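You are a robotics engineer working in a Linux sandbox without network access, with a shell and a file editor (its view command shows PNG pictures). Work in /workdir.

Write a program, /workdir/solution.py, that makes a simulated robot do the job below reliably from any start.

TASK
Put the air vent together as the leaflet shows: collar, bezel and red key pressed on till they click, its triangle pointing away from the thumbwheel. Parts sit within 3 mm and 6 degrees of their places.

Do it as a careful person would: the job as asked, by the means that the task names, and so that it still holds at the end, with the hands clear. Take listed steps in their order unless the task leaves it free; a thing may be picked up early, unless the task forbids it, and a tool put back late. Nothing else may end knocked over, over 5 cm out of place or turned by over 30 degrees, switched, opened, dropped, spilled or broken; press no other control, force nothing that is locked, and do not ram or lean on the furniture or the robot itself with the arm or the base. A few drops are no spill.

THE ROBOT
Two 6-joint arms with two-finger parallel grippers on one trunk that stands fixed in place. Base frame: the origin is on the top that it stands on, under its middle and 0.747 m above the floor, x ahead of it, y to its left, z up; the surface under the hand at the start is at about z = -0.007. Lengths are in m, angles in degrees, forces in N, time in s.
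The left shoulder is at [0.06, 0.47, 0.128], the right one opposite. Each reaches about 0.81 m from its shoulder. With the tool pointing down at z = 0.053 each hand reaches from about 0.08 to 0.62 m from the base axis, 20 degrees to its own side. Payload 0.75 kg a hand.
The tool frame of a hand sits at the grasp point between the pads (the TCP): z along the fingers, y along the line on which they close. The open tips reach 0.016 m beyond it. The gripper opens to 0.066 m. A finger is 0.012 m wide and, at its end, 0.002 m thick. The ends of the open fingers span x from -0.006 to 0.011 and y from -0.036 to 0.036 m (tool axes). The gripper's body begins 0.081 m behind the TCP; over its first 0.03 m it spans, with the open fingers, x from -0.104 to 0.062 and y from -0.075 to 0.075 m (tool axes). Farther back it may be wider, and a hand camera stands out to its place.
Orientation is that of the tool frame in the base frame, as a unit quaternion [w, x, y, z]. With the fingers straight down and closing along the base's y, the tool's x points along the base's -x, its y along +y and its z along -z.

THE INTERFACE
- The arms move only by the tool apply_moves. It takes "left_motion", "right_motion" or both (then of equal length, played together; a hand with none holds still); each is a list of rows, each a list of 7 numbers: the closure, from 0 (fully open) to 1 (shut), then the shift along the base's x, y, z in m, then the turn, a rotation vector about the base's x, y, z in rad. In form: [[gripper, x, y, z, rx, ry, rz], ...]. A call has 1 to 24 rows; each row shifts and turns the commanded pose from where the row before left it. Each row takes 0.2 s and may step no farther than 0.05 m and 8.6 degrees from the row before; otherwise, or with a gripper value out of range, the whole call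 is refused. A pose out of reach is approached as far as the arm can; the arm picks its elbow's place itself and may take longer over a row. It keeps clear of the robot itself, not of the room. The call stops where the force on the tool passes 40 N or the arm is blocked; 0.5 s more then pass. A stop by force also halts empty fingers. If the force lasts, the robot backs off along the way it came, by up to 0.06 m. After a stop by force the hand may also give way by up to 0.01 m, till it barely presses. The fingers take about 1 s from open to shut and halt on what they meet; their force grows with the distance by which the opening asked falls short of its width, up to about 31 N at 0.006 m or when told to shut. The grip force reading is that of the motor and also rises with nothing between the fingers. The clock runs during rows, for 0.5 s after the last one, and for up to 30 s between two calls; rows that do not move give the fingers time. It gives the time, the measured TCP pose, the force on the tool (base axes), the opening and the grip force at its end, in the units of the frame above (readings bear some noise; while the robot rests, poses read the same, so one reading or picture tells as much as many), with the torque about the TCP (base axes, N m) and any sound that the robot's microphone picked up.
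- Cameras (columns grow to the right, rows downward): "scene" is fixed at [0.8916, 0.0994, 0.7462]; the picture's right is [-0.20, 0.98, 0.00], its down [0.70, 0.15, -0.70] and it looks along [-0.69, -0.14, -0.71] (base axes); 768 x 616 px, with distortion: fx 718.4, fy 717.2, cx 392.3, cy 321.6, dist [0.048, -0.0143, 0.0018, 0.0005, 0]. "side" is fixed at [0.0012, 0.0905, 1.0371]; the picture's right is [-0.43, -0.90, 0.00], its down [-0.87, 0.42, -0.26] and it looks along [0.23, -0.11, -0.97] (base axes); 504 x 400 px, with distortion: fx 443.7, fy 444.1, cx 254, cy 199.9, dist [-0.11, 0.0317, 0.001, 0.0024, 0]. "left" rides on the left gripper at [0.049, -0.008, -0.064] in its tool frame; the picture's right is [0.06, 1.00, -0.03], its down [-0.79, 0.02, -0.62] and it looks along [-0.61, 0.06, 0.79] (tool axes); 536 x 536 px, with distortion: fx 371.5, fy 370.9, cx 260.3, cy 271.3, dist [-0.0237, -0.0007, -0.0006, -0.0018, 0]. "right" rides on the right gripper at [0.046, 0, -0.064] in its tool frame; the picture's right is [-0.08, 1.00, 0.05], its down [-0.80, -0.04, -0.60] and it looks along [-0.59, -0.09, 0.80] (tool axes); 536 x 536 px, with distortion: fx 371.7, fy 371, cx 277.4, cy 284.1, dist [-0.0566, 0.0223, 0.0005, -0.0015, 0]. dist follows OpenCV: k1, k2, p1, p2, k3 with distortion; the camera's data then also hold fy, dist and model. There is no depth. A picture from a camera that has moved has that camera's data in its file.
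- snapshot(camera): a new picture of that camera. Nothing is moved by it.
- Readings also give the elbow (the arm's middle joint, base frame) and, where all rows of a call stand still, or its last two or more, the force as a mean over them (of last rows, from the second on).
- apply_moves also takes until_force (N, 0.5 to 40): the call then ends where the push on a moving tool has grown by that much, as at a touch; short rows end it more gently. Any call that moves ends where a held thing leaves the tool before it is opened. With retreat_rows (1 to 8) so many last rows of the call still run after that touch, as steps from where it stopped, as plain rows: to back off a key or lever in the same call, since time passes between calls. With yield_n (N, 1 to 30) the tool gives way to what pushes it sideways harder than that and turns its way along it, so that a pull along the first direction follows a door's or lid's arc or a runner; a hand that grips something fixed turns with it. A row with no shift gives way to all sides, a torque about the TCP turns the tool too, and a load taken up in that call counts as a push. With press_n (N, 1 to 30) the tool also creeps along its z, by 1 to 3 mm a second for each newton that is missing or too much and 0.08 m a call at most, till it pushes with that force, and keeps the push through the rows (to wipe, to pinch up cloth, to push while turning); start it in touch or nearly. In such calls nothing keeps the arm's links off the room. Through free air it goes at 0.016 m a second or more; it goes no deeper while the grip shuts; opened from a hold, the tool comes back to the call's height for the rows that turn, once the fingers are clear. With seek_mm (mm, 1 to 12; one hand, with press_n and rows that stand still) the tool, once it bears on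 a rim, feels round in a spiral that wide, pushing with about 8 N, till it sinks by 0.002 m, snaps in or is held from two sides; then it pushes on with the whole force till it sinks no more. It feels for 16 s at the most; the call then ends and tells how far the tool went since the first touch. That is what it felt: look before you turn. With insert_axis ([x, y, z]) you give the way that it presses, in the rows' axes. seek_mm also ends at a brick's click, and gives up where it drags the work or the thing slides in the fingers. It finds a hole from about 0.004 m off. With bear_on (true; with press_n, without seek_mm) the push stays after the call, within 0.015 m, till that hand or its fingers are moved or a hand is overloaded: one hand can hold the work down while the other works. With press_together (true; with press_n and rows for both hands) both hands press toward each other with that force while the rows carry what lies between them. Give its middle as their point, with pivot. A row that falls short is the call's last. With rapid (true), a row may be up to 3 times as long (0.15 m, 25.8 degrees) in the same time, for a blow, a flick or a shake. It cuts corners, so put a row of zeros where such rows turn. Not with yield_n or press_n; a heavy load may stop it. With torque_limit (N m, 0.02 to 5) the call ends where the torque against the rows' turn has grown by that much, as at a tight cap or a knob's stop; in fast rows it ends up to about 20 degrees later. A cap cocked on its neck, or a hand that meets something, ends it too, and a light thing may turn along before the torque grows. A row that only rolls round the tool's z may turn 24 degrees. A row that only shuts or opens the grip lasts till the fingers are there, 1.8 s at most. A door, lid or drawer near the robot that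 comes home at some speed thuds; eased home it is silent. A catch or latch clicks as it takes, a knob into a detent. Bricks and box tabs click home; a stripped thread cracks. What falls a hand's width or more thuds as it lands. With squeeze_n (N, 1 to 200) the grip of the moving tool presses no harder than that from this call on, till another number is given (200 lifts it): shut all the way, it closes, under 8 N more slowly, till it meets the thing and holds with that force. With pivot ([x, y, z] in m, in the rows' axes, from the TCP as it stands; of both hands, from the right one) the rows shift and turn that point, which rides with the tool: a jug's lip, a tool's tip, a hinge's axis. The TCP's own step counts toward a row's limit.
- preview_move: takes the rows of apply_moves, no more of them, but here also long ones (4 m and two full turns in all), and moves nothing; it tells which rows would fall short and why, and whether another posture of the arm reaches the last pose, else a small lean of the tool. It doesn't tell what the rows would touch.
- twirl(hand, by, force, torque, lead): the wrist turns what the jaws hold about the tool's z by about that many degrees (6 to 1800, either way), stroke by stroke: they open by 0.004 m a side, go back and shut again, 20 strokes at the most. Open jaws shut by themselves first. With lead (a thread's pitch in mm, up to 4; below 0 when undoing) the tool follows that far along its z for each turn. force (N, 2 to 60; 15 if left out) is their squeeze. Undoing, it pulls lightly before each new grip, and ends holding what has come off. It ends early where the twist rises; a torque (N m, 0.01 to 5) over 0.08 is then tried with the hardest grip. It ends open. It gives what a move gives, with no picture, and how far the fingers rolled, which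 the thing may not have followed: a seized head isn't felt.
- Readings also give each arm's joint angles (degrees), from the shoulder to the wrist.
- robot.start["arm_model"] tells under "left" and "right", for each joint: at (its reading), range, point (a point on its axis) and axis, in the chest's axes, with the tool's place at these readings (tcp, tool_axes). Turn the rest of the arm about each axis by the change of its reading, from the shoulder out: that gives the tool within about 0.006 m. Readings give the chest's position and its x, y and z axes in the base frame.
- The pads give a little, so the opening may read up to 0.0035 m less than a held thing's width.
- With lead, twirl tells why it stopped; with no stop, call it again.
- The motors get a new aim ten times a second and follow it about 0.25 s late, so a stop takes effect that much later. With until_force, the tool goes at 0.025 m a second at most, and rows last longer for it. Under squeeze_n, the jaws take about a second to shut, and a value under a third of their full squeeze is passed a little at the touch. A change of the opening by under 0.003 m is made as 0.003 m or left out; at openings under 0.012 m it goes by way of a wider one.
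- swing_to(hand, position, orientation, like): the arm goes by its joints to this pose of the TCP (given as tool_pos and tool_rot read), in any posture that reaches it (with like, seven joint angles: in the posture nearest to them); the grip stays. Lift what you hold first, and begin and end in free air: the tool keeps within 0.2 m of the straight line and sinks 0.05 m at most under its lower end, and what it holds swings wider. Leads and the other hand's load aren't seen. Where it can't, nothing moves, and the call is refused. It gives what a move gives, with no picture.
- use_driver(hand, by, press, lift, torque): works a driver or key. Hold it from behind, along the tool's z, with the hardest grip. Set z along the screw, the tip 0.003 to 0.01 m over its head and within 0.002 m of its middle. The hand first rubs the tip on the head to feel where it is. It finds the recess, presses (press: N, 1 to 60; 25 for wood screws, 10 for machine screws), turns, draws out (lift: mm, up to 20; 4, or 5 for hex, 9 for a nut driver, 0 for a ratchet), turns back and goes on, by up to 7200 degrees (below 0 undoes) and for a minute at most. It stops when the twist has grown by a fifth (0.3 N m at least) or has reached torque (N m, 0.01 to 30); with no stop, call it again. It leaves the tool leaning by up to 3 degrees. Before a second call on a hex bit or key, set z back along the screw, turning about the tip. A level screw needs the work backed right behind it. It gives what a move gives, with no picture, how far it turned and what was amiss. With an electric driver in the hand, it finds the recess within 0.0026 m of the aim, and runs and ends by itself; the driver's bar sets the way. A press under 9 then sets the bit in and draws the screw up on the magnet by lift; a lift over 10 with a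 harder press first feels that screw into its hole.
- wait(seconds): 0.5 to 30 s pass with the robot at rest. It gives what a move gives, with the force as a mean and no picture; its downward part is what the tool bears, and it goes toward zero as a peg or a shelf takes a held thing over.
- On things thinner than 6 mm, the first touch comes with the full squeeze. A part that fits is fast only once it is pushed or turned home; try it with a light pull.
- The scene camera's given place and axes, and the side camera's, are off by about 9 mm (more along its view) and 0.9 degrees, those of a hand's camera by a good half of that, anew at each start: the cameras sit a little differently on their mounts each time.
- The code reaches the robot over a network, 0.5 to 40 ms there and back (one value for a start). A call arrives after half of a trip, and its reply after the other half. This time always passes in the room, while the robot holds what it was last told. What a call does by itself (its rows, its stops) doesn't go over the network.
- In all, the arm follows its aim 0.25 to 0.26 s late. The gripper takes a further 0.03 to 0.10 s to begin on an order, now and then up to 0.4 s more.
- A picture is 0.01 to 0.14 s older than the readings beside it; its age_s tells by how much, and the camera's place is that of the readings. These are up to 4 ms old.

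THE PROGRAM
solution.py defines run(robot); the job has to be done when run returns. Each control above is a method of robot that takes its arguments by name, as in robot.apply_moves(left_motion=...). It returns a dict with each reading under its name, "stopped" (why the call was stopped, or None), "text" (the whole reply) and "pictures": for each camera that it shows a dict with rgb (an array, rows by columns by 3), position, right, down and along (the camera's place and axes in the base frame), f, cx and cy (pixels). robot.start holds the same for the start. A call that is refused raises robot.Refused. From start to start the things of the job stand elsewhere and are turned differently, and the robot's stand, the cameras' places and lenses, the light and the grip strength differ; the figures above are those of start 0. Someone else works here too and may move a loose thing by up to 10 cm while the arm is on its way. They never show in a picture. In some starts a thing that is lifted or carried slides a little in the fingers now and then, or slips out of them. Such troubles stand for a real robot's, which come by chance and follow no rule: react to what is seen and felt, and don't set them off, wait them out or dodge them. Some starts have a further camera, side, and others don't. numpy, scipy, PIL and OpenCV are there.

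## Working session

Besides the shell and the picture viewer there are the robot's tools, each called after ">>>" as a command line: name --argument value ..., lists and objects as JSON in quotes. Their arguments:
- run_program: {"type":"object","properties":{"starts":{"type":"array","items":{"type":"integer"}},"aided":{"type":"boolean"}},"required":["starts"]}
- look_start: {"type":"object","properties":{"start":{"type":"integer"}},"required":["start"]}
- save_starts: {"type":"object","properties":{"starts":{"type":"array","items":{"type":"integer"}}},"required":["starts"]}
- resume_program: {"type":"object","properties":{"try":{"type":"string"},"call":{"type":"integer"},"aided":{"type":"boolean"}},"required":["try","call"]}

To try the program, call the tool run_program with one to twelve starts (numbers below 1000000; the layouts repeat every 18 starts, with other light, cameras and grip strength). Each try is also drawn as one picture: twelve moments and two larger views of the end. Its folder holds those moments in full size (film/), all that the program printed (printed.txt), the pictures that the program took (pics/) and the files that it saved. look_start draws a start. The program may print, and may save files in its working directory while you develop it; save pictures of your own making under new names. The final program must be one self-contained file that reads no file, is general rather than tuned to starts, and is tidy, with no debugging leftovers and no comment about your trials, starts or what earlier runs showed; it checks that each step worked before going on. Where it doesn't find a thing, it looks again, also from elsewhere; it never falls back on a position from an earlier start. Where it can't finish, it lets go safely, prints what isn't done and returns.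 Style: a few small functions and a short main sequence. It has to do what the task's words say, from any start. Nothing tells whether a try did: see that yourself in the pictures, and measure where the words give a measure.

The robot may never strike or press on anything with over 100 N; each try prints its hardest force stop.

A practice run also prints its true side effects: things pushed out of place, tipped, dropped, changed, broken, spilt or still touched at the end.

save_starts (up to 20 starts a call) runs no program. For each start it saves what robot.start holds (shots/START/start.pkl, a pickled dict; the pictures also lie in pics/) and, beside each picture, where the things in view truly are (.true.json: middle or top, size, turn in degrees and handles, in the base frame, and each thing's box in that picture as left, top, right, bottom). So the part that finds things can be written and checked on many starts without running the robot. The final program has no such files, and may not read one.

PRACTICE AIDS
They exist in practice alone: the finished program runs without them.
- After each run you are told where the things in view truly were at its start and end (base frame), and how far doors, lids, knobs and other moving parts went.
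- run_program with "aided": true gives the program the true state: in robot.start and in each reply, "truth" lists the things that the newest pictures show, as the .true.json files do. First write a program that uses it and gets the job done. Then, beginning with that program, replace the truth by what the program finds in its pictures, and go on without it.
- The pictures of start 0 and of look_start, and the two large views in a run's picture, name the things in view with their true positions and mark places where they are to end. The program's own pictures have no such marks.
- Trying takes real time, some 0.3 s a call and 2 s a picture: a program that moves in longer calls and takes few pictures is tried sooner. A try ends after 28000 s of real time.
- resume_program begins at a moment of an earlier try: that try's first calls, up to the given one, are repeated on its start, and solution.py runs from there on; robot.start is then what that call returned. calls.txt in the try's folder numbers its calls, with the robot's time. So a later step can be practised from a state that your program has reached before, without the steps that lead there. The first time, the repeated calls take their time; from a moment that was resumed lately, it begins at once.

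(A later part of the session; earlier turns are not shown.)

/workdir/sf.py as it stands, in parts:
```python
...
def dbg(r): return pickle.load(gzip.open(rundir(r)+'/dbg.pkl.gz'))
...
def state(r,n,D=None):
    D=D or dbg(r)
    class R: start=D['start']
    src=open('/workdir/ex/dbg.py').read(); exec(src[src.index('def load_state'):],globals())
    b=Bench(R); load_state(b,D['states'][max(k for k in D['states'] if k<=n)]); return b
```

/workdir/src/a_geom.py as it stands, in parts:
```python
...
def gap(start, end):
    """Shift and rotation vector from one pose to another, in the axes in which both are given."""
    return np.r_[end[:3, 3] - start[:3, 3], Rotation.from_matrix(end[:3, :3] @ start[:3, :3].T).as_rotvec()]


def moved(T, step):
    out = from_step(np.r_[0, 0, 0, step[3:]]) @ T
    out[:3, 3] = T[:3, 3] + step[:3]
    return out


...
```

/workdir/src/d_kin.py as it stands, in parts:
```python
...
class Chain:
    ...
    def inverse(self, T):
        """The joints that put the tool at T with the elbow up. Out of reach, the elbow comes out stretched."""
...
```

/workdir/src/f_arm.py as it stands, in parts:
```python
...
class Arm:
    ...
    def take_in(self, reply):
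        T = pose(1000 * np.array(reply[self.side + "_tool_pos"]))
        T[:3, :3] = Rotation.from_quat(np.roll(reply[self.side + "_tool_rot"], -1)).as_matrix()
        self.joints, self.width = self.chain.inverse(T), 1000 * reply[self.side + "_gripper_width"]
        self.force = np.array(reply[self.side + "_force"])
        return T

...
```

```bash
cd /workdir && python3 - <<'E'
from sf import *
f=lambda v:' '.join('%5.2f'%x for x in v)
for r,n0,n1 in (('041_start375',1255,1305),('022_start327',650,700),('020_start323',1042,1060)):
    D=dbg(r); b=state(r,n0-1,D); arm=b.arms[1]; A=None; print(r)
    for n,_,k,o in D['moves']:
        if n0<=n<=n1 and 'right_motion' in k:
            T=arm.take_in(o)
            if A is None: A=T
            else:
                for row in k['right_motion']: A=moved(A,np.array(row[1:])*[1000,1000,1000,1,1,1])
            if n<n0+12 or n%3==0: print(n,len(k['right_motion']),f(np.degrees(arm.chain.inverse(A)-arm.joints)),'|',f(gap(T,A)*[1,1,1,57,57,57]))
E
```

```text
041_start375
1255 19  0.00  0.00  0.00  0.00  0.00  0.00 |  0.00  0.00  0.00  0.00  0.00  0.00
1261 1 -0.01 -0.50 -0.34  0.11 -0.16  0.13 |  1.78  1.21  5.46  0.55 -0.85 -0.16
1262 2 -0.01 -0.47 -0.31  0.16 -0.08 -0.04 |  1.28  1.21  5.06  0.53 -0.69  0.00
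1263 1 -0.02 -0.99 -0.53  0.06  0.21  0.18 |  1.28  0.71 10.17  0.65 -1.15 -0.23
1264 1  0.06 -0.37 -0.36  0.12  0.46  0.04 | -0.38  0.72  4.62  0.22 -0.19 -0.03
1265 1 -0.02 -0.43 -0.78  0.20  0.35  0.09 |  1.66  1.38  7.20  0.56 -0.68 -0.16
1266 13 -0.38 -0.92  1.59  1.11 -0.78  0.68 | -4.53 -0.06 -4.18  0.89  0.30 -0.82
1275 11 -0.39 -0.22  1.29  1.09 -1.48  0.18 | -1.72  0.85 -6.07  0.35  1.04 -0.32
1281 5 -0.74 -1.02  1.53  1.28 -1.20 -0.11 | -3.00 -0.32 -3.93  1.44 -0.00 -0.37
1284 5 -0.10 -0.46  2.20  0.79 -3.06 -0.92 | -0.05 -0.02 -6.78  0.57 -1.31 -0.63
1290 1  0.04 -0.48  2.03  1.44 -2.95 -1.11 | -1.11  1.17 -4.45  0.73 -1.37 -0.80
1293 1 -0.00 -0.86  1.78  1.10 -2.88 -0.83 |  0.85  0.25 -0.86  0.54 -1.86 -0.93
1296 1 -0.02 -0.83  1.76  1.17 -2.75 -1.15 |  0.55  0.31 -0.88  0.58 -1.84 -0.66
1299 1  0.05 -0.44  1.92  1.27 -2.97 -1.04 | -0.64  0.33 -4.33  0.44 -1.47 -0.86
1302 1  0.05 -1.03  0.99  1.29 -2.44 -1.44 |  4.47  2.04  4.34  0.84 -2.59 -0.31
1305 1  0.03 -1.03  0.98  1.90 -2.40 -1.90 |  4.55  3.45  5.00  1.30 -2.62 -0.26
022_start327
650 1  0.00  0.00  0.00  0.00  0.00  0.00 |  0.00  0.00  0.00  0.00  0.00  0.00
657 1 -0.01 -0.20 -0.47  0.00 -0.09 -0.17 |  3.30  1.92  3.13  0.39 -0.66  0.16
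658 2 -0.01 -0.20 -0.47 -0.00 -0.09 -0.01 |  3.30  1.92  3.13  0.39 -0.65 -0.00
659 1  0.02 -0.86 -0.39 -0.03  0.02  0.06 |  3.19  1.99  6.70  0.61 -1.05 -0.02
660 1  0.02 -0.68 -0.28 -0.01  0.28  0.06 |  1.51  1.04  5.09  0.35 -0.57 -0.03
661 1  0.03 -1.06 -0.08 -0.03 -0.19  0.12 |  2.19  1.39  6.55  0.66 -1.14 -0.08
675 4 -0.46 -1.44  1.58  0.77 -0.96  0.06 | -3.55 -3.21 -1.25  1.11  0.02 -0.41
681 1 -0.02 -0.02  0.38  0.24 -0.12 -0.01 | -1.88 -0.44 -1.61  0.06  0.31 -0.13
684 1  0.32  0.20  0.43 -0.21 -0.34  0.06 | -2.47  0.50 -3.34 -0.30  0.16  0.36
687 1  0.10  0.27  0.29  0.25 -0.19  0.16 | -2.17  0.36 -3.18 -0.02  0.42 -0.20
690 1  0.08 -0.41 -0.05  0.40 -0.31  0.03 |  1.00  2.53  3.20  0.66 -0.49 -0.18
693 1  0.05 -1.29 -0.48 -0.14  0.30 -0.15 |  3.55  2.07 11.47  0.65 -1.32  0.27
696 21  0.12 -0.75  1.15  0.66 -0.70  0.28 | -3.62  0.56  1.42  0.56  0.44 -0.22
020_start323
1042 2  0.00  0.00  0.00  0.00  0.00  0.00 |  0.00  0.00  0.00  0.00  0.00  0.00
1048 1  0.02 -0.49 -0.28  0.20 -0.34  0.14 |  0.28  3.09  5.24  1.13 -0.20 -0.12
1049 2  0.01 -0.48 -0.29  0.20 -0.34  0.12 |  0.38  3.09  5.24  1.13 -0.20 -0.12
1050 1 -0.11 -1.43 -0.41  0.39  0.20 -0.32 |  0.50  1.92 12.91  1.57 -0.28  0.02
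1051 1 -0.19 -1.05 -0.20  0.36  0.13 -0.45 |  0.65  0.61  8.88  1.06 -0.12  0.10
1052 1  0.01 -0.48 -0.57  0.40  0.44 -0.42 | -0.54  1.82  6.30  0.60  0.09  0.19
1053 15 -0.81 -1.35  1.82  1.04 -0.41 -0.16 | -6.46 -3.00 -3.10  0.92  0.53 -0.48
```

```bash
cd /workdir && ls && wc -l src/* solution.py && cat src/f_arm.py
```

```text
__pycache__
bias.py
bundle.py
ctl.py
data
dev.py
ed.py
endv.py
ev.py
ex
gs.py
heard.py
hl.py
kp.py
ky.py
lg.py
mf.py
mk.sh
mont.py
old
pics
pl.py
res.py
runs
sf.py
shots
sl.py
sl2.py
solution.py
src
start0
t.py
t2.py
t3.py
t_all.py
t_bare.py
t_bz.py
t_cal.py
t_empty.py
t_err.py
t_find.py
t_h.py
t_hook.py
t_k.py
t_leaf.py
t_leaf2.py
t_loc.py
t_mount.py
t_own.py
t_plan.py
t_pri.py
t_pri2.py
t_pv.py
t_sel.py
t_sel2.py
t_seq.py
t_sight.py
t_slide.py
tr.py
tt.py
v
    73 src/a_geom.py
   101 src/b_model.py
    43 src/b_parts.py
   189 src/c_vision.py
    43 src/d_kin.py
    47 src/e_fingers.py
   119 src/f_arm.py
   163 src/g_bench.py
   169 src/h_find.py
   133 src/i_work.py
   210 src/j_handle.py
   122 src/k_main.py
  1412 solution.py
  2824 total


# ---------------------------------------------------------------- moving an arm

TOUCH = 12  # N; the joints' friction alone stays under this
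STIFFNESS = 1000 * np.array([43, 265, 227, 10, 37, 10])  # of the joints, in N mm per rad


class Trouble(Exception):
    """A step did not work."""


def latch_sounds(reply):
    return re.findall("snap|click|pop", str(reply.get("heard")))


class Arm:
    """One arm. Its pose is the tool's true one, as far as the offsets of the joints' readings are known.

    A joint hangs off its aim by its sag, which is learnt as it moves, and follows the aim only after some play.
    """

    def __init__(self, robot, side, sounds):
        self.robot, self.side, self.sounds, self.chain = robot, side, sounds, Chain(robot.start, side)
        self.offsets, self.drift, self.closure = np.zeros(6), np.zeros(6), 0.0
        self.play = np.radians([0.15, 0.7, 0.43, 0.15, 0.2, 0.15])
        self.mount = inv(self.take_in(robot.start)) @ View(robot.start["pictures"][side]).pose
        self.aim = self.joints + self.sag(self.joints)

    @property
    def pose(self):
        return self.chain.forward(self.joints + self.offsets)[0]

    def sag(self, joints):
        reach = norm((self.chain.forward(joints)[2][4] - self.chain.points[1])[:2])
        return np.radians([0, -0.0028 * (reach - 250), -0.45, 0, -0.1, 0]) + self.drift

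    def take_in(self, reply):
        T = pose(1000 * np.array(reply[self.side + "_tool_pos"]))
        T[:3, :3] = Rotation.from_quat(np.roll(reply[self.side + "_tool_rot"], -1)).as_matrix()
        self.joints, self.width = self.chain.inverse(T), 1000 * reply[self.side + "_gripper_width"]
        self.force = np.array(reply[self.side + "_force"])
        return T

    def aims(self, path):
        return [joints - self.offsets + self.sag(joints) for joints in path]

    def steps(self, aims):
        poses = [self.chain.forward(aim)[0] for aim in [self.aim] + aims]
        return [gap(a, b) / [1000, 1000, 1000, 1, 1, 1] for a, b in zip(poses, poses[1:])]

    def may_follow(self, path):
        rows = [[0.5, *step] for step in self.steps(self.aims(path))]
        return "short" not in self.robot.preview_move(**{self.side + "_motion": rows})["text"]

    def send(self, aims):
        rows = []
        for step in self.steps(aims):
            n = int(max(norm(step[:3]) / 0.035, norm(step[3:]) / 0.14)) + 1
            rows += [[self.closure, *step / n]] * n
        self.aim = aims[-1]
        for first in range(0, len(rows), 24):
            reply = self.robot.apply_moves(**{self.side + "_motion": rows[first:first + 24]})
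            self.take_in(reply)
            self.sounds += latch_sounds(reply)
            if reply["stopped"] or "out of reach" in reply["text"]:
                self.aim = self.joints.copy()
                raise Trouble(f"the {self.side} arm did not get there ({reply['stopped'] or 'out of reach'})")

    def follow(self, path):
        """Goes through a list of true joint angles."""
        self.drift *= 0.5
        aims = self.aims(path)
        aims[-1] += self.play * np.clip((path[-1] - path[-2]) / 0.01, -1, 1)
        self.send(aims[1:] + aims[-1:])

    def nudge(self, target, push=None):
        """One short move toward a pose. The smallest corrections are left to the wrist, which sticks least.

        With a push (force and torque), the hand also bears on what it touches, and lets that guide it.
        """
        T, J, _ = self.chain.forward(self.joints + self.offsets)
        step, guided = self.chain.inverse(target) - self.chain.inverse(T), push is not None
        load, free = J.T @ push / STIFFNESS if guided else 0, np.abs(step) > np.radians([0.1, 0.15, 0.15, -1, -1, 0.2])
        J[3:] *= 40
        step[free], step[~free] = np.linalg.lstsq(J[:, free], J @ step, rcond=None)[0], 0
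        way, goal = np.sign(step) * (np.abs(step) > np.radians(0.07)), self.joints + step
        self.send([goal + self.sag(goal) + way * self.play + load])
        gain = np.array([0, 0.4, 0.4, 0, 0, 0]) if guided else 0.4
        self.drift = np.clip(self.drift + gain * (goal - self.joints), -0.025, 0.025)

    def glide(self, target, within=0.6, push=None):
        """Goes straight to a pose nearby in short steps. It ends early where it comes down on something."""
        start, step, heard = self.pose, gap(self.pose, target), len(self.sounds)
        shares = np.linspace(0, 1, int(max(norm(step[:3]) / 6, norm(step[3:]) / 0.1)) + 2)[1:]
        for share in [*shares, *[1] * (5 if push is None else 2)]:
            self.nudge(self.level_with(moved(start, share * step)), push)
            if self.force[2] > TOUCH:
                self.drift[1:3] = 0
            if (norm(gap(self.pose, self.level_with(target)) * [1, 1, 0.6, 30, 30, 50]) < within
                    or step[2] < 2 and (self.force[2] > TOUCH or self.sounds[heard:])):
                break

    def level_with(self, T):
        """The pose at the hand's own height, if that is near enough: the heavy joints would only hunt about it."""
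        above = self.pose[2, 3] - T[2, 3]
        return raised(T, above) if -2.2 < above < 1 else T

    def rise(self, by):
        self.glide(raised(self.pose, by), 4, np.zeros(6))

    def relax(self):
        """Stops pushing on whatever the hand has met."""
        self.drift[:] = 0
        self.send([self.joints + self.sag(self.joints)])

    def open_to(self, width):
        self.closure = float(np.clip(1 - width / 66, 0, 1))
        self.send([self.aim] * 2)
```

```bash
cd /workdir && cat src/i_work.py
```

```text
# ---------------------------------------------------------------- planning a move

# Where the fingertips may go on a part, closing along that pose's y, and the part's width there.
GRIPS = {
    "vane": [(pose((0, 0, -4)), 3.2)],
    "slat": [(pose((x, 0, 0)), 4) for x in (-28, 28)],
    "tabbed slat": [(pose((0, 0, 6)), 8)],
    "collar": [(pose((8, y, 20)), 5) for y in (-38.5, 38.5)],
    "thumbwheel": [(pose((0, 0, 8.5), 90), 12)],
    "bezel": [(pose((18, y, 5.5)), 7.8) for y in (39.9, -39.9)],
    "key": [(pose((0, 0, 4)), 21), (pose((0, 0, 4), 90), 24)],
}
BY_THE_EDGES = pose((0, -3, -3.3), roll=-90), 28
# How a part goes in: shifts and angles (yaw, pitch, roll) counted from its seat and, once it is guided, a sideways
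# push in N. The fits are closer than the arms are steady, so one end or corner goes in first and is laid against its
# wall, which then guides the rest.
HOOK = [((2.5, 4, 20), (0, 2.7, -6), None), ((2.5, 4, 8.5), (0, 2.7, -6), None),
        ((-0.5, -0.2, 8.8), (0, 2.7, -6), (-1.5, -1.5)), ((-0.6, -0.2, 6), (0, 1.35, -6), (-2.5, -2)),
        ((-0.8, -0.2, 4), (0, 0, -6), (-2, -2.5))]
DIP = [((2, 0, 32), (0, -8, 0), None), ((2, 0, 15), (0, -8, 0), None), ((-2.5, 0, 14), (0, -8, 0), (-1.5, 0)),
       ((-1, 0, 8), (0, 0, 0), (-1.5, 0)), ((-0.5, 0, 0.3), (0, 0, 0), (0, 0)), ((1, 0, 0.5), (0, 0, 0), (1.2, 0))]
GATES = {
    "vane": [((0, 0, 26), (20, 0, 0), None), ((0, 0, 11), (20, 0, 0), None), ((0.5, 0, 10), (0, 0, 0), (0.3, 0)),
             ((1, 0, 0.3), (0, 0, 0), (0.3, 0))],
    "collar": HOOK + [((-0.8, -0.5, 2), (0, 0, -3), (-1, -2.5)), ((-0.8, -0.8, 0.5), (0, 0, 0), (-0.5, -1)),
                      ((0, 0, 0), (0, 0, 0), (0, 0))],
    "slat": DIP,
    "tabbed slat": DIP,
    "thumbwheel": [((0, 0, 25), (0, 0, 0), None), ((-0.5, 0, 14), (0, 14, 0), None), ((-0.5, 0, 7), (0, 14, 0), (0, 0)),
                   ((1.5, 0, 6), (0, 14, 0), (1.2, 0)), ((1, 0, 0.5), (0, 0, 0), (0.8, 0))],
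    "bezel": HOOK + [((0.8, -0.2, 4), (0, 0, -6), (2, -1)), ((0.8, -0.5, 2), (0, 0, -3), (1.5, -2.5)),
                     ((0.8, -0.8, 0.5), (0, 0, 0), (1, -1)), ((0, 0, 0), (0, 0, 0), (0, 0))],
    "key": [((2, 2, 14), (0, 12, -12), None), ((2, 2, 3.3), (0, 12, -12), None),
            ((-0.5, -0.5, 2.8), (0, 12, -12), (-1.2, -1)), ((-0.5, -0.5, 0.5), (0, 0, 0), (-1.2, -1)),
            ((0, 0, 0.3), (0, 0, 0), (0, 0))],
}
# The tool's pose is given in the part's frame, after a turn that swaps the part's ends or swings it on its pins.
Move = collections.namedtuple("Move", "cost arm tool width turn spot")


def gates(bench, part, spot, side):
    """The part's poses and pushes on its way into a spot, with one side or the other going first."""
    if not (spot.base and spot.upright):
        return [(raised(spot.pose, 16), None), (raised(spot.pose, 8), None), (spot.pose, np.zeros(3))]
    return [(spot.pose @ pose(np.multiply(shift, [1, side, 1]) * bench.scale, *np.multiply(angles, [side, 1, side])),
             push and spot.pose[:3, :2] @ np.multiply(push, [1, side])) for shift, angles, push in GATES[part.kind]]


def strain(arm, T, width, blocks):
    """How awkward it is to have the hand there; infinite where it can't be done."""
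    if not reaches(arm, T):
        return np.inf
    fingers = np.vstack([finger(side, width + 2, back) for side in (-1, 1) for back in (0, 5, 10, 18, 28, 40, 55)])
    near, far = (blocks.distance(apply(T, points)).min() for points in (fingers, GRIPPER.edges()[0][::6]))
    _, _, elbow, _, _, wrist = np.degrees(arm.chain.inverse(T))
    faults = [(4 - near) / 3, 6 * (near < 0.2), (30 - far) / 8, (55 - elbow) / 10, (elbow - 142) / 4,
              (abs(wrist) - 140) / 15]
    return np.maximum(faults, 0).sum() if far > 6 else np.inf


def best_move(bench, part, start, spot, grips=None):
    """The easiest way for one hand to take a part from a pose to a spot. Grips that were tried count as harder."""
    blocks, best = bench.obstacles(part), Move(np.inf, *[None] * 5)
    way = [T for side in (1, -1) for T, push in gates(bench, part, spot, side) if push is None] + [spot.pose]
    swaps = (0,) if part.kind in ONE_WAY else (0, 180)
    swings = (0, 15, -15, 30, -30) if part.kind in BLADES and not grips else (0,)
    for swing, pitch, arm, (grip, width), flip, swap in itertools.product(
            swings, (0, 12, -12, 24, -24, 36, -36, 48, -48), bench.arms, grips or GRIPS[part.kind], (0, 180), swaps):
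        tool = stretched(grip, bench.scale) @ pose((0, 0, abs(pitch) / 24), flip, pitch) @ DOWN @ inv(TIP)
        turn, cost = pose(yaw=swap, roll=swing), abs(swing) / 12 + abs(pitch) / 20 + (pitch < 0) * 0.2
        cost += 3 * (abs(pitch) > 40) + sum(m.arm is arm and np.allclose(m.tool, tool) for m in part.tried)
        cost += 2.5 * (part.kind == "bezel" and grip[1, 3] < 0)  # it jams more easily when held on the wheel's side
        for poses in (way + [raised(way[0], 20)], [start @ turn, raised(start @ turn, 35)]):
            if cost < best.cost:
                cost += max(strain(arm, T @ tool, width * bench.scale, blocks) for T in poses)
        if cost < best.cost and all(bench.allows(arm, T @ tool) for T in (start @ turn, spot.pose)):
            best = Move(cost, arm, tool, width * bench.scale, turn, spot)
    return best


def bare_spots(bench, part):
    """Spots between the arms where a new picture shows nothing but the table."""
    blocks, reach = bench.obstacles(part), norm(part.shape.edges()[0][:, :2], axis=1).max() + 16
    middles = np.array(list(itertools.product(range(75, 450, 25), range(-120, 121, 30), [bench.table])))
    disc = np.array([(x, y, 0) for x in range(-8, 9) for y in range(-8, 9) if np.hypot(x, y) <= 8]) * reach / 8
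    plain = np.zeros(len(middles), bool)
    for view in fixed_views(bench):
        pixels = view.project(apply(inv(view.pose), middles[:, None] + disc))
        colours = np.log(read(view.red_blue, pixels) + 15) @ TO_FEATURES
        even = (np.ptp(colours, axis=1) < (0.5, 0.15)).all(1)
        plain |= even & (np.abs(colours - np.median(colours, (0, 1))) < (0.55, 0.18)).all((1, 2))
    lie = stretched(LIES.get(part.kind, [pose()])[0], bench.scale)
    return [Spot(pose(middle, yaw) @ lie) for middle in middles[plain] for yaw in (0, 90)
            if blocks.distance(middle + disc + [0, 0, 5]).min() > 4]


def free_slots(bench, part):
    """The empty slots of the vent that would take this vane or slat for a while."""
    slots = [Spot(stretched(seat, bench.scale), bench.housing) for kind, seat in STEPS if kind in part.kind]
    return [slot for slot in slots if all(apart(slot.pose, t.pose)[0] > 8 for t in bench.things)]


def next_move(bench, part, seat):
    """The move that takes a part to its seat or, where that is too far, to a spot where the other hand takes over."""
    best = best_move(bench, part, part.pose, seat)
    if best.cost > 4.5:
        for spot in (free_slots if part.kind in BLADES else bare_spots)(bench, part):
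            first = best_move(bench, part, part.pose, spot)
            cost = first.cost + 2 + (first.cost + 2 < best.cost and best_move(bench, part, spot.pose, seat).cost)
            best = first._replace(cost=cost) if cost < best.cost else best
    return best


def rolling_moves(bench, part):
    """Moves that set a fallen wheel or key down where it is, turned as far toward upright as a hand can lean."""
    points, up = apply(part.pose, part.shape.edges()[0]), part.pose[:3, 2]
    for axis in [unit(np.cross(up, [0, 0, 1]))] if up[2] > -0.9 else [*part.pose[:3, :2].T, *-part.pose[:3, :2].T]:
        turn = np.r_[0, 0, 0, axis * min(np.arccos(up[2].clip(-1)), np.radians(75))]
        middle = pose((points.min(0) + points.max(0)) / 2, np.degrees(np.arctan2(-axis[0], axis[1])))
        grip = stretched(inv(part.pose) @ moved(middle, -turn / 2) @ pose((0, 0, -2)), 1 / bench.scale)
        for yaw in range(0, 360, 60):
            roll = middle @ pose(yaw=yaw) @ inv(middle) @ moved(middle, turn) @ inv(middle)
            spot = Spot(raised(roll @ part.pose, points[:, 2].min() - apply(roll, points)[:, 2].min()))
            yield best_move(bench, part, part.pose, spot, [(grip, np.ptp(points @ axis) / bench.scale)])


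def hanging_moves(bench, part):
    """Moves that lay a fallen vane or slat flat into its slot in the stand, where it swings upright."""
    for yaw in (0, 180):
        spot = Spot(part.slot.place @ pose(yaw=yaw, roll=90), part.slot.base)
        yield best_move(bench, part, part.pose, spot, [BY_THE_EDGES])
```

```bash
cd /workdir && cat src/j_handle.py src/k_main.py
```

```text
# ---------------------------------------------------------------- handling a part

# Half the length and half the width of what a part rests on.
BEARINGS = {"vane": (38, 0), "slat": (70, 0), "tabbed slat": (70, 0), "thumbwheel": (14, 0), "collar": (90, 41),
            "bezel": (90, 41), "key": (12, 10)}
# Where the parts that click on are pressed. A frame only rocks unless both its ends are pressed.
PRESS_POINTS = {"collar": [(-84, 0, 36), (84, 0, 36)], "bezel": [(-84, 0, 14), (84, 0, 14)], "key": [(0, 0, 13)]}


def misfit(part, spot):
    """How far the part's worst end or corner is from its rest. It has play sideways, and can hardly be too low."""
    points = np.array([(x, y, 0) for x in (-1, 1) for y in (-1, 1)]) * [*BEARINGS[part.kind], 0]
    off = apply(part.pose, points) - apply(spot.pose, points)
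    return max(off[:, 2].max(), (np.abs(off) * [0.7, 0.7, 0.5]).max())


def holds(move):
    return max(move.width / 2 - 0.6, move.width - 5) < move.arm.width < move.width + 3.2


def sight(bench, arm, part, shift, least):
    """Refits a part on the table, or the stand that bears it, in a picture from this hand, if it is there."""
    spread = doubt((shift, shift, 1.5), (0.4, 0.4, shift * 0.6))
    return part.base is bench.housing or bench.update(part.base or part, [bench.look(arm)], spread, least)


def approach(bench, part, move):
    """Brings the hand over a part, looking first between wide open fingers and then from close by."""
    arm, tool = move.arm, move.turn @ move.tool
    bench.park(bench.other(arm))
    T = first_free(bench, arm, (raised(part.pose @ tool, by) for by in (100, 120, 80, 60)))
    if T is not None:
        arm.closure = 0.0
        bench.travel(arm, T)
        if not sight(bench, arm, part, 10, 0.55):
            return False
    arm.closure = 1 - (move.width + (7 if part.base is bench.housing else 11)) / 66
    bench.travel(arm, raised(part.pose @ tool, 35))
    return sight(bench, arm, part, *((3, 0.4) if T is None else (1.5, 0.3)))


def pass_on_tab(bench, rack):
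    """Takes the next likeliest slat for the tabbed one."""
    slats = [t for t in bench.things if t.base is rack]
    for slat, T in zip(slats, np.roll([t.slot.place for t in slats], -1, axis=0)):
        slat.place = slat.slot.place = T


def pick(bench, part, move):
    """Grips a part and lifts it. Gives the spot where it was."""
    arm = move.arm
    if not arm:
        raise Trouble(f"neither hand can get at the {part.kind}")
    part.tried.append(move)
    if not approach(bench, part, move):
        raise Trouble(f"the {part.kind} is not where it was")
    part.place = part.place @ move.turn
    arm.glide(raised(part.pose @ move.tool, 18), 1.5)
    arm.glide(part.pose @ move.tool)
    origin, slide = Spot(part.place, part.base), to_step(inv(arm.pose) @ part.pose @ move.tool)
    arm.open_to(0)
    if not holds(move):
        if part.kind == "tabbed slat" and part.base is part.slot.base and 1 < arm.width < 5:
            pass_on_tab(bench, part.base)
        raise Trouble(f"the fingers did not close on the {part.kind}")
    part.put(arm.pose @ from_step(slide * [1, 0, 1, 0, 1, 0]) @ inv(move.tool), arm)
    arm.rise(24)
    return origin


def observe(bench, arm, part):
    """Brings a free hand to where it sees a part from the side. From the arm's own line only the vanes show that."""
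    yaws = (0,) if part.kind == "vane" else (24, 16, 8, 0)
    T = first_free(bench, arm, (vantage(arm, part.pose[:3, 3] - [0, 0, 12], 310, -yaw * arm.chain.senses[0], pitch)
                                for pitch in (-28, -20, -12) for yaw in yaws))
    if T is not None and apart(arm.pose, T)[0] > 30:
        arm.closure = 0.0
        bench.travel(arm, T)


def watch(bench, part, move):
    """Refits the part in the hand, since it may have slid."""
    arm = move.arm
    views = [bench.look(arm)] + bench.aligned([bench.look(bench.other(arm)), bench.picture("scene")])
    spread = doubt((1.5, 0.6, 2.5), (3, 6, 0.8), arm.pose, gap(arm.pose @ TIP, part.pose)[:3])
    if not (holds(move) and bench.update(part, views, spread, 0.25)):
        raise Trouble(f"the {part.kind} is not in the hand")


def place(bench, part, move, spot, side):
    """Tries to bring the part in the hand into a spot, and tells whether it went in."""
    arm, entry = move.arm, gates(bench, part, spot, side)[0][0]
    try:
        bench.travel(arm, raised(entry, 12) @ inv(part.place))
        if spot.base is bench.housing:
            observe(bench, bench.other(arm), part)
        elif spot.base:
            sight(bench, arm, spot, 4, 0.45)
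        watch(bench, part, move)
        for n, (T, force) in enumerate(gates(bench, part, spot, side)):
            if not bench.clicked:
                push = None if force is None else np.r_[force, np.cross(gap(arm.pose, part.pose)[:3], force)]
                arm.glide(T @ inv(part.place), 0.8 if n == 1 else 1.3, push)
        arm.relax()
        watch(bench, part, move)
    except Trouble:
        if not holds(move):
            raise
        arm.relax()
        return bench.clicked
    return bench.clicked or misfit(part, spot) < (5 if part.kind in ("collar", "bezel") else 4)


def carry(bench, part, move):
    """Takes a part to its spot, or back to where it was if it won't go in. Gives the spot where it was let go of."""
    arm, spot, origin = move.arm, move.spot, pick(bench, part, move)
    # The bezel slides in its shallow grip, so its held side goes first, and it is gripped anew sooner.
    for side in (np.sign(move.tool[1, 3]), 1) if part.kind == "bezel" else (1, 1, -1, 1):
        if place(bench, part, move, spot, side):
            break
        arm.rise(20)
    else:
        spot = origin
        place(bench, part, move, spot, 1)
    part.put(spot.pose, spot.base)
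    arm.open_to(arm.width + 8)
    arm.rise(20)
    return spot


def vent_views(bench):
    return bench.aligned([bench.look(arm) for arm in bench.arms] + [bench.picture("scene")])


def inspect(bench, part, spot):
    """Makes sure that a part which has been let go of on the vent has stayed in its spot."""
    if not bench.update(part, vent_views(bench), doubt((1.5, 1.5, 2.5), 2), 0.35) or misfit(part, spot) > 2.6:
        raise Trouble(f"the {part.kind} does not sit right")
    part.put(spot.pose, spot.base)


def tipped(bench, slat):
    views, poses = vent_views(bench), [slat.pose @ pose(roll=by) for by in (0, 45, -45, 80, -80)]
    fits = [polish(views, slat.shape, T, T, doubt(1, (4, 1, 1), T), bench.around(slat, T)) for T in poses]
    return np.argmax([f.score for f in fits]) > 0


def pinch(bench, T, move):
    """Closes the fingers beside the tab of a slat that belongs at T, which stands it upright."""
    arm, tool = move.arm, T @ pose((28, 0, -9)) @ move.tool
    bench.park(bench.other(arm))
    arm.closure = 1 - 24 * bench.scale / 66
    bench.travel(arm, raised(tool, 35))
    for height in (18, 0):
        arm.glide(raised(tool, height), 1.5)
    for width in (5, 12):
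        arm.open_to(width)
    arm.rise(24)


def straighten(bench, slat, tries=2):
    """Rights the tabbed slat if it has been knocked (the others swing back by themselves). Tells if it is upright."""
    if not tipped(bench, slat):
        return True
    if tries:
        pinch(bench, slat.pose, slat.tried[-1])
        observe(bench, bench.other(slat.tried[-1].arm), slat)
    return tries > 0 and straighten(bench, slat, tries - 1)


def pressing_pose(bench, arm, point, lean):
    """The shut fingertips on a point of the vent, with the hand leaning away from the other one."""
    yaw = yaw_of(bench.housing.pose) + 180 * (apply(inv(bench.housing.pose), arm.chain.points[1])[0] < 0)
    return pose(point, yaw, lean) @ DOWN @ inv(TIP)


def press(bench, part):
    """Presses on a part, a little harder each time, till a latch is heard."""
    points = sorted(apply(part.pose, np.array(PRESS_POINTS[part.kind]) * bench.scale), key=lambda p: -p[1])
    arms = bench.arms if points[1:] else [min(bench.arms, key=lambda arm: norm(arm.chain.points[1] - points[0]))]
    heard = len(bench.sounds)
    for arm in bench.arms:
        bench.park(arm)
    for arm, point in zip(arms, points):
        arm.closure, T = 1.0, pressing_pose(bench, arm, point, 15 if points[1:] else 0)
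        bench.travel(arm, raised(T, 22))
        for height in (10, 3):
            arm.glide(raised(T, height), 1.2)
    rests = [(arm, arm.joints + arm.sag(arm.joints)) for arm in arms]
    for force, (arm, rest) in itertools.product(range(4, 34, 4), rests):
        if not bench.sounds[heard:] and norm(arm.force) < 31:
            arm.send([rest - arm.chain.forward(rest)[1][2] * force / STIFFNESS] * 3)
    for arm, rest in rests:
        arm.send([rest] * 2)
    for arm in arms:
        arm.rise(12)


def latch(bench, part):
    """Presses a part on, if it is one that clicks, and then whatever was heard to come undone meanwhile."""
    stack = [t for t in bench.things if t.kind in PRESS_POINTS and t.base is bench.housing]
    if part in stack and not bench.clicked:
        press(bench, part)
    for top in stack[1:] or stack:
        if "pop" in bench.sounds and bench.latches < (part in stack):
            press(bench, top)
    if bench.latches < (part in stack):
        raise Trouble("a latch has come undone" if "pop" in bench.sounds else f"the {part.kind} did not click")


# ---------------------------------------------------------------- when a step fails

def free_hands(bench):
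    """Opens the fingers a little and lifts both hands clear."""
    for arm in bench.arms:
        for part in [t for t in bench.things if t.base is arm]:
            part.put(part.pose)
        arm.relax()
        arm.open_to(arm.width + 9)
        arm.rise(20)
    for arm in bench.arms:
        bench.park(arm)


def lies_on_vent(bench, part):
    """Looks for a part round about the spot on the vent where it was going, if it got that far."""
    spot = part.tried[-1].spot
    if spot.base is not bench.housing or norm(gap(part.pose, bench.housing.pose)[:2]) > 100:
        return False
    if part.base is not bench.housing:
        part.put(raised(spot.pose, 4), bench.housing)
    for arm in bench.arms:
        observe(bench, arm, part)
    for spread in (doubt(2, 3), doubt(4, 6)):
        found = fit(vent_views(bench), part.shape, part.pose, spread, bench.around(part, part.pose))
        if found.score > 0.5 and np.mean(bench.room(part, found.pose) == 0) < 0.12:
            part.put(found.pose, bench.housing)
            return True
    return False


def find_again(bench, part):
    """Looks for a part on the vent and all over the table. A vane or slat on neither may have stayed in its stand."""
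    rack = part.slot and part.slot.base
    if not (rack and part.base is rack) and (part.tried and lies_on_vent(bench, part) or locate(bench, part)):
        return
    if rack:
        before = rack.pose
        part.put(part.slot.pose, rack)
        if locate(bench, rack):
            rack.put(rack.pose @ pose(yaw=180 * (apart(before, rack.pose)[1] > 90)))
            return
    raise Trouble(f"the {part.kind} was not found")


def stand_up(bench, part):
    moves = (hanging_moves if part.kind in BLADES else rolling_moves)(bench, part)
    carry(bench, part, min(moves, key=lambda move: move.cost))
    if part.kind == "tabbed slat" and part.base:
        pinch(bench, part.slot.pose @ part.tried[0].turn, part.tried[0])


# ---------------------------------------------------------------- the job

def advance(bench, part, seat):
    """Moves a part once, and tells whether it is then home."""
    if not bench.clicked:
        spot = carry(bench, part, next_move(bench, part, seat))
        if spot.base is bench.housing and not bench.clicked:
            inspect(bench, part, spot)
        if spot is not seat:
            return False
    part.put(seat.pose, seat.base)
    latch(bench, part)
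    return True


def install(bench, part, seat):
    bench.sounds.clear()
    for _ in range(8):
        lost = not part.upright
        try:
            if lost:
                stand_up(bench, part)
            elif advance(bench, part, seat):
                return
        except Trouble as trouble:
            print(f"{trouble}; looking again")
            free_hands(bench)
            lost = not bench.clicked
        if lost:
            find_again(bench, part)
    raise Trouble(f"the {part.kind} would not go in")


def unjam(bench, slat):
    """Takes the slats that jam the tabbed one back to their stand. Gives the steps that have to be done again."""
    covered = any(t.kind == "bezel" and t.base is bench.housing for t in bench.things)
    beside = [t for t in bench.things if t.kind == "slat" and apart(t.pose, slat.pose)[0] < 25]
    if covered or not beside or max(len(t.tried) for t in beside) > 5:
        print("The tabbed slat may still be leaning.")
        return []
    steps = [("slat", Spot(t.place, t.base)) for t in beside]
    for neighbour in beside:
        install(bench, neighbour, neighbour.slot)
    pinch(bench, slat.pose, slat.tried[-1])
    straighten(bench, slat)
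    return steps


def seats(bench):
    """The leaflet's steps, with the vanes' seats that are farthest from their stand taken first."""
    steps = [(kind, Spot(stretched(seat, bench.scale), bench.housing)) for kind, seat in STEPS]
    return sorted(steps[:5], key=lambda step: -apart(step[1].pose, bench.loose("vane stand").pose)[0]) + steps[5:]


def run(robot):
    bench, steps = Bench(robot), STEPS
    try:
        take_stock(bench)
        steps, tabbed = seats(bench), bench.loose("tabbed slat")
        while steps:
            kind, seat = steps[0]
            install(bench, bench.loose(kind), seat)
            steps.pop(0)
            if tabbed.base is bench.housing and not straighten(bench, tabbed):
                steps = unjam(bench, tabbed) + steps
    except (Trouble, robot.Refused) as trouble:
        print(f"Stopped: {trouble}. Not done: {', '.join(kind for kind, _ in steps)}.")
    free_hands(bench)
```

```bash
cd /workdir && cat src/g_bench.py src/d_kin.py; cat ex/hook.py; cat res.py; cat t_k.py; cat mk.sh; ls runs | tail -20
```

```text
# ---------------------------------------------------------------- what is known about the bench

class Spot:
    """A pose on a thing, in a hand or, with no base, in the room."""

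    def __init__(self, place, base=None):
        self.place, self.base = place, base

    @property
    def pose(self):
        return self.base.pose @ self.place if self.base else self.place

    @property
    def upright(self):
        return self.pose[2, 2] > 0.75

    def put(self, T, base=None):
        self.place, self.base = inv(base.pose) @ T if base else T, base


class Thing(Spot):
    """A shape at a spot. A part remembers its slot in its stand, and the moves that were begun with it."""

    def __init__(self, kind, scale, place=np.eye(4), base=None):
        super().__init__(stretched(place, scale), base)
        self.kind, self.shape, self.tried = kind, SHAPES[kind].scaled(scale), []
        self.slot = base and Spot(self.place, base)


class Bench:
    """The arms and the things, with the size of the parts and the height of the table at this start."""

    def __init__(self, robot):
        self.robot, self.sounds = robot, []
        self.arms = [Arm(robot, side, self.sounds) for side in ("left", "right")]
        self.scale, self.table, self.things, self.housing, self.cameras = 1.0, 0.0, [], None, {}

    @property
    def latches(self):
        """How many more latches were heard to take during this step than to come undone."""
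        return len(self.sounds) - 2 * self.sounds.count("pop")

    @property
    def clicked(self):
        return any(sound != "pop" for sound in self.sounds)

    def other(self, arm):
        return self.arms[arm is self.arms[0]]

    def loose(self, kind):
        return next(t for t in self.things if t.kind == kind and t.base is not self.housing)

    def loaded(self, thing):
        """The shape of a thing with all that it bears."""
        load = [t.shape.at(t.place) for t in self.things if t.base is thing]
        return union([thing.shape] + load) if load else thing.shape

    def around(self, thing, T):
        """The shape of everything else that is near a thing when it stands at T."""
        return union(t.shape.at(t.pose) for t in self.things if thing not in (t, t.base) and apart(t.pose, T)[0] < 250)

    def room(self, thing, T):
        """How far each edge point of a thing at T would be from all other things."""
        return (self.around(thing, T) + ROBOT).distance(apply(T, thing.shape.edges()[0][::3]))

    def picture(self, camera):
        reply = self.robot.snapshot(camera=camera)
        self.sounds += latch_sounds(reply)
        view = View(reply["pictures"][camera])
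        view.camera, view.pose = camera, self.cameras.get(camera, view.pose)
        for arm in self.arms:
            hide_fingers(view, arm.pose, arm.width)
        return view

    def look(self, arm):
        self.cameras[arm.side] = arm.pose @ arm.mount
        return self.picture(arm.side)

    def aligned(self, views):
        """Those pictures that show the vent, with their cameras' poses corrected on it."""
        vent, good = self.housing, []
        for view in views:
            spread = doubt(2.5, 0.5) if view.camera in self.cameras else doubt(18, 0.9)
            found = fit([view], self.loaded(vent), vent.pose, spread, self.around(vent, vent.pose))
            if found.score > 0.5:
                view.pose = self.cameras[view.camera] = vent.pose @ inv(found.pose) @ view.pose
                good.append(view)
        return good

    def update(self, thing, views, spread, least=0.55):
        """Refits a thing near where it is thought to be, and tells whether it is there."""
        found = fit(views, self.loaded(thing), thing.pose, spread, self.around(thing, thing.pose))
        if found.score > least:
            thing.put(found.pose, thing.base)
        return found.score > least

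    def obstacles(self, *ignored):
        return (union(t.shape.at(t.pose) for t in self.things if t not in ignored and t.base not in self.arms)
                + ROBOT + box(900, 900, (-50, self.table), "table"))

    def route(self, arm, target):
        """The joints that lift the hand, swing it over clear of everything, and lower it to the target."""
        blocks = self.obstacles() + GRIPPER.at(self.other(arm).pose)
        points = np.vstack([GRIPPER.edges()[0][::6], TIP[:3, 3]]
                           + [apply(t.place, t.shape.edges()[0][::8]) for t in self.things if t.base is arm])
        rise, fall = (climb(arm, T, self.table + 180) for T in (arm.pose, target))
        tucked = [np.r_[ends[-1][0], np.radians([-10, 105, 0, 85]), ends[-1][5]] for ends in (rise, fall)]
        ways = [spaced([rise[-1], *via, fall[-1]]) for via in ([], [np.mean(tucked, axis=0)], tucked)]
        rooms = [min(25, *(blocks.distance(apply(arm.chain.forward(q)[0], points)).min() for q in way)) for way in ways]
        return rise + ways[np.argmax(rooms)][1:-1] + fall[::-1]

    def travel(self, arm, target):
        arm.follow(self.route(arm, target))

    def allows(self, arm, T):
        """Whether the robot lets the hand come so near to its own body, and a little nearer."""
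        if ROBOT.distance(apply(T, GRIPPER.edges()[0][::6])).min() > 70:
            return True
        nearby = [arm.chain.inverse(pose((x, y, -4)) @ T) for x in (-3, 3) for y in (-3, 3)]
        path = self.route(arm, T)
        return arm.may_follow(path[::len(path) // 19 + 1] + nearby)

    def park(self, arm):
        if apart(arm.pose, perch(arm, 26, 220))[0] > 30:
            self.travel(arm, perch(arm, 26, 220))


def reaches(arm, T, bend=27):
    """Whether the arm can put the tool there with its elbow bent by this much and room left in every joint."""
    joints = arm.chain.inverse(T)
    return (bend < np.degrees(joints[2]) < 160 and np.degrees(joints[4]) > 15
            and np.all((joints > arm.chain.ranges[:, 0] + 0.08) & (joints < arm.chain.ranges[:, 1] - 0.08)))


def climb(arm, T, height):
    """The joints on the way straight up from a pose, to this height or as far as the arm gets."""
    poses = [raised(T, by) for by in np.arange(0, max(height - T[2, 3], 1), 20)]
    return [arm.chain.inverse(P) for P in poses[:1] + list(itertools.takewhile(lambda P: reaches(arm, P), poses[1:]))]


def spaced(path):
    legs = [np.linspace(a, b, int(np.abs(b - a).max() / 0.13) + 2) for a, b in zip(path, path[1:])]
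    return path[:1] + [joints for leg in legs for joints in leg[1:]]


def perch(arm, turn, out, height=280, pitch=15):
    """A pose high over the table, turned this far inward about the arm's shoulder."""
    return pose((*arm.chain.points[1][:2], 0), turn * arm.chain.senses[0]) @ pose((out, 0, height), 0, pitch) @ DOWN


def vantage(arm, spot, distance, yaw=0, pitch=0, lean=0):
    """A pose from which the hand's camera sees a spot; the angles count from the arm's own line to it."""
    bearing = np.degrees(np.arctan2(*(spot - arm.chain.points[1])[1::-1]))
    return (pose(spot, bearing, -lean) @ pose(yaw=yaw, pitch=pitch) @ DOWN
            @ pose(distance * np.array([0.45, 0, -0.89]) - arm.mount[:3, 3]))


def first_free(bench, arm, poses):
    """The first of these poses that the arm reaches, well clear of everything, or None."""
    blocks, points = bench.obstacles(), np.vstack([GRIPPER.edges()[0][::6], finger(1, 66, 0), finger(-1, 66, 0)])
    return next((T for T in poses if reaches(arm, T, 40) and blocks.distance(apply(T, points)).min() > 35), None)

# ---------------------------------------------------------------- an arm's joints

DOWN = pose(pitch=180)


class Chain:
    """The six joints of an arm (rad), after the robot's own arm model."""

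    def __init__(self, start, side):
        model = start["arm_model"][side]
        self.used = [i for i, axis in enumerate(model["axis"]) if any(axis)]
        chest = pose(1000 * np.array(start["chest position"]))
        self.axes = unit(np.array(model["axis"])[self.used])
        self.points = apply(chest, 1000 * np.array(model["point"])[self.used])
        self.rest, self.ranges = (np.radians(model[key])[self.used] for key in ("at", "range"))
        self.tool = chest @ pose(1000 * np.array(model["tcp"]))
        self.tool[:3, :3] = Rotation.from_matrix(np.transpose(model["tool_axes"])).as_matrix()
        T, J, (_, shoulder, elbow, _, wrist, _) = self.forward(np.zeros(6))
        self.lengths = norm(np.diff([shoulder, elbow, wrist, T[:3, 3]], axis=0), axis=1)
        self.crook, self.senses = np.arcsin(unit(elbow - shoulder)[0]), np.sign(J[3:].sum(0))

    def forward(self, joints):
        """The tool's pose, how it moves with each joint, and where the joints are."""
        T, points, axes = np.eye(4), [], []
        turns = Rotation.from_rotvec(self.axes * (joints - self.rest)[:, None]).as_matrix()
        for point, axis, turn in zip(self.points, self.axes, turns):
            points.append(apply(T, point))
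            axes.append(T[:3, :3] @ axis)
            T[:3, 3] += T[:3, :3] @ (point - turn @ point)
            T[:3, :3] = T[:3, :3] @ turn
        T, points, axes = T @ self.tool, np.array(points), np.array(axes)
        return T, np.c_[np.cross(axes, T[:3, 3] - points), axes].T, points

    def inverse(self, T):
        """The joints that put the tool at T with the elbow up. Out of reach, the elbow comes out stretched."""
        upper, fore, hand = self.lengths
        x, y, z = T[:3, 3] - hand * T[:3, 2] - self.points[1]
        waist, slope, span = np.arctan2(y, x), np.arctan2(np.hypot(x, y), z), norm([x, y, z])
        a, b = (np.arccos(min((m * m + span * span - n * n) / (2 * m * span), 1))
                for m, n in ((upper, fore), (fore, upper)))
        wrist = Rotation.from_euler("ZY", [waist, slope + b]).inv() * Rotation.from_matrix(T[:3, :3])
        return np.r_[waist, slope - a - self.crook, a + b + self.crook, wrist.as_euler("ZYZ")] * self.senses

def scaled(G,s): return [(a,b,c and (c[0]*s,c[1]*s)) for a,b,c in G]
K0=STIFFNESS.copy(); K1=1000*np.array([43,265,227,60,37,10])
PLAN='A H K H K A H K H K A H K'.split()
def install(bench,part,seat):
    G=GATES[part.kind]; VAR={'A':(G,K0),'H':(scaled(G,.5),K0),'K':(G,K1),'L':(scaled(G,.7),K1)}
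    for name in PLAN:
      try:
        GATES[part.kind],STIFFNESS[:]=VAR[name[0]]; part.tried.clear(); bench.sounds.clear(); LINE.clear(); n=DBG['n']; save_state(bench)
        move=best_move(bench,part,part.pose,seat,[GRIPS[part.kind][1]] if '-' in name else None); arm=move.arm
        origin=pick(bench,part,move)
        place(bench,part,move,seat,-1 if '-' in name else 1); f=DBG['fits'][-1]; slid=gap(inv(seat.pose)@f['guess'],inv(seat.pose)@f['fit'][0])*[1,1,1,57,57,57]
        F=max(norm(m[3][arm.side+'_force'][:2]) for m in DBG['moves'] if m[0]>n)
        print(name,n,*LINE,DBG['misfit'][-1][4] if LINE else '','slid',slid,'F%.0f'%F,*bench.sounds)
        if bench.clicked: break
        arm.rise(20); place(bench,part,move,origin,1); part.put(origin.pose,origin.base); arm.open_to(arm.width+8); arm.rise(20)
      except Trouble as t:
        print(t); free_hands(bench); find_again(bench,part)
    raise Trouble('done')
# res.py RUN N [steps]: builds a debug solution that goes on from the saved state at call N
from sf import *
import base64,zlib
D=dbg(sys.argv[1]); N=int(sys.argv[2]); assert N in D['states'],sorted(D['states']); K=int(sys.argv[3]) if sys.argv[3:] else 99
open('ex/_res.py','w').write(f'''
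import base64,zlib
DBG['n']={N}
def take_stock(bench): load_state(bench,zlib.decompress(base64.b64decode({base64.b64encode(zlib.compress(D['states'][N]))!r})))
_r2=run
def run(robot):
    robot.start['pictures']={{k:dict(v,rgb=np.zeros((20,20,3),np.uint8)) for k,v in { {k:{a:np.array(b).tolist() for a,b in v.items() if a!='rgb'} for k,v in D['start']['pictures'].items()} !r}.items()}}
    robot.start.setdefault('arm_model',{D['start']['arm_model']!r})
    _r2(robot)
Bench.loose=lambda s,kind: min((t for t in s.things if t.kind==kind),key=lambda t:t.base is s.housing)
_seats=seats
def seats(bench): return [s for s in _seats(bench) if not any(t.kind==s[0] and apart(t.pose,s[1].pose)[0]<1 for t in bench.things)][:{K}]
''')
os.system('./mk.sh ex/dbg.py ex/full.py ex/_res.py '+' '.join(sys.argv[4:]))
from sf import *
r=sys.argv[1]; D=dbg(r); a,e=int(sys.argv[2]),int(sys.argv[3]); b=state(r,a,D); a=max(k for k in D['states'] if k<=a)
f=lambda v:' '.join('%5.2f'%x for x in v)
A={arm.side:arm.chain.forward(arm.aim)[0] for arm in b.arms}; X=[];Y=[]
for n,_,k,o in D['moves']:
    if a<n<=e:
        for arm in b.arms:
            if arm.side+'_motion' in k:
                for row in k[arm.side+'_motion']: A[arm.side]=moved(A[arm.side],np.array(row[1:])*[1000,1000,1000,1,1,1])
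                arm.take_in(o); J=arm.chain.forward(arm.joints)[1]
                tau=J.T@np.r_[arm.force,1000*np.array(o[arm.side+'_wrist_torque'])]/1000
                d=np.degrees(arm.chain.inverse(A[arm.side])-arm.joints); X.append(d); Y.append(tau)
                if len(sys.argv)>4 and n>=int(sys.argv[4]): print(n,f(d),'|',f(tau))
X=np.array(X);Y=np.array(Y)
print([(np.round(np.polyfit(np.radians(X[:,j]),Y[:,j],1)[0],1),np.round(np.corrcoef(X[:,j],Y[:,j])[0,1],2)) for j in range(6)])
#!/bin/bash
# usage: mk.sh tail.py  -> solution.py
cd /workdir; cat src/[a-y]_*.py "$@" > solution.py; python3 -m py_compile solution.py && wc -l solution.py
034_start413
034_start414
034_start415
034_start416
034_start417
034_start418
034_start419
035_start399
035_start417
036_start417
037_start330
038_start333
039_start324
040_start330
040_start331
040_start333
040_start357
040_start375
040_start417
041_start375
```

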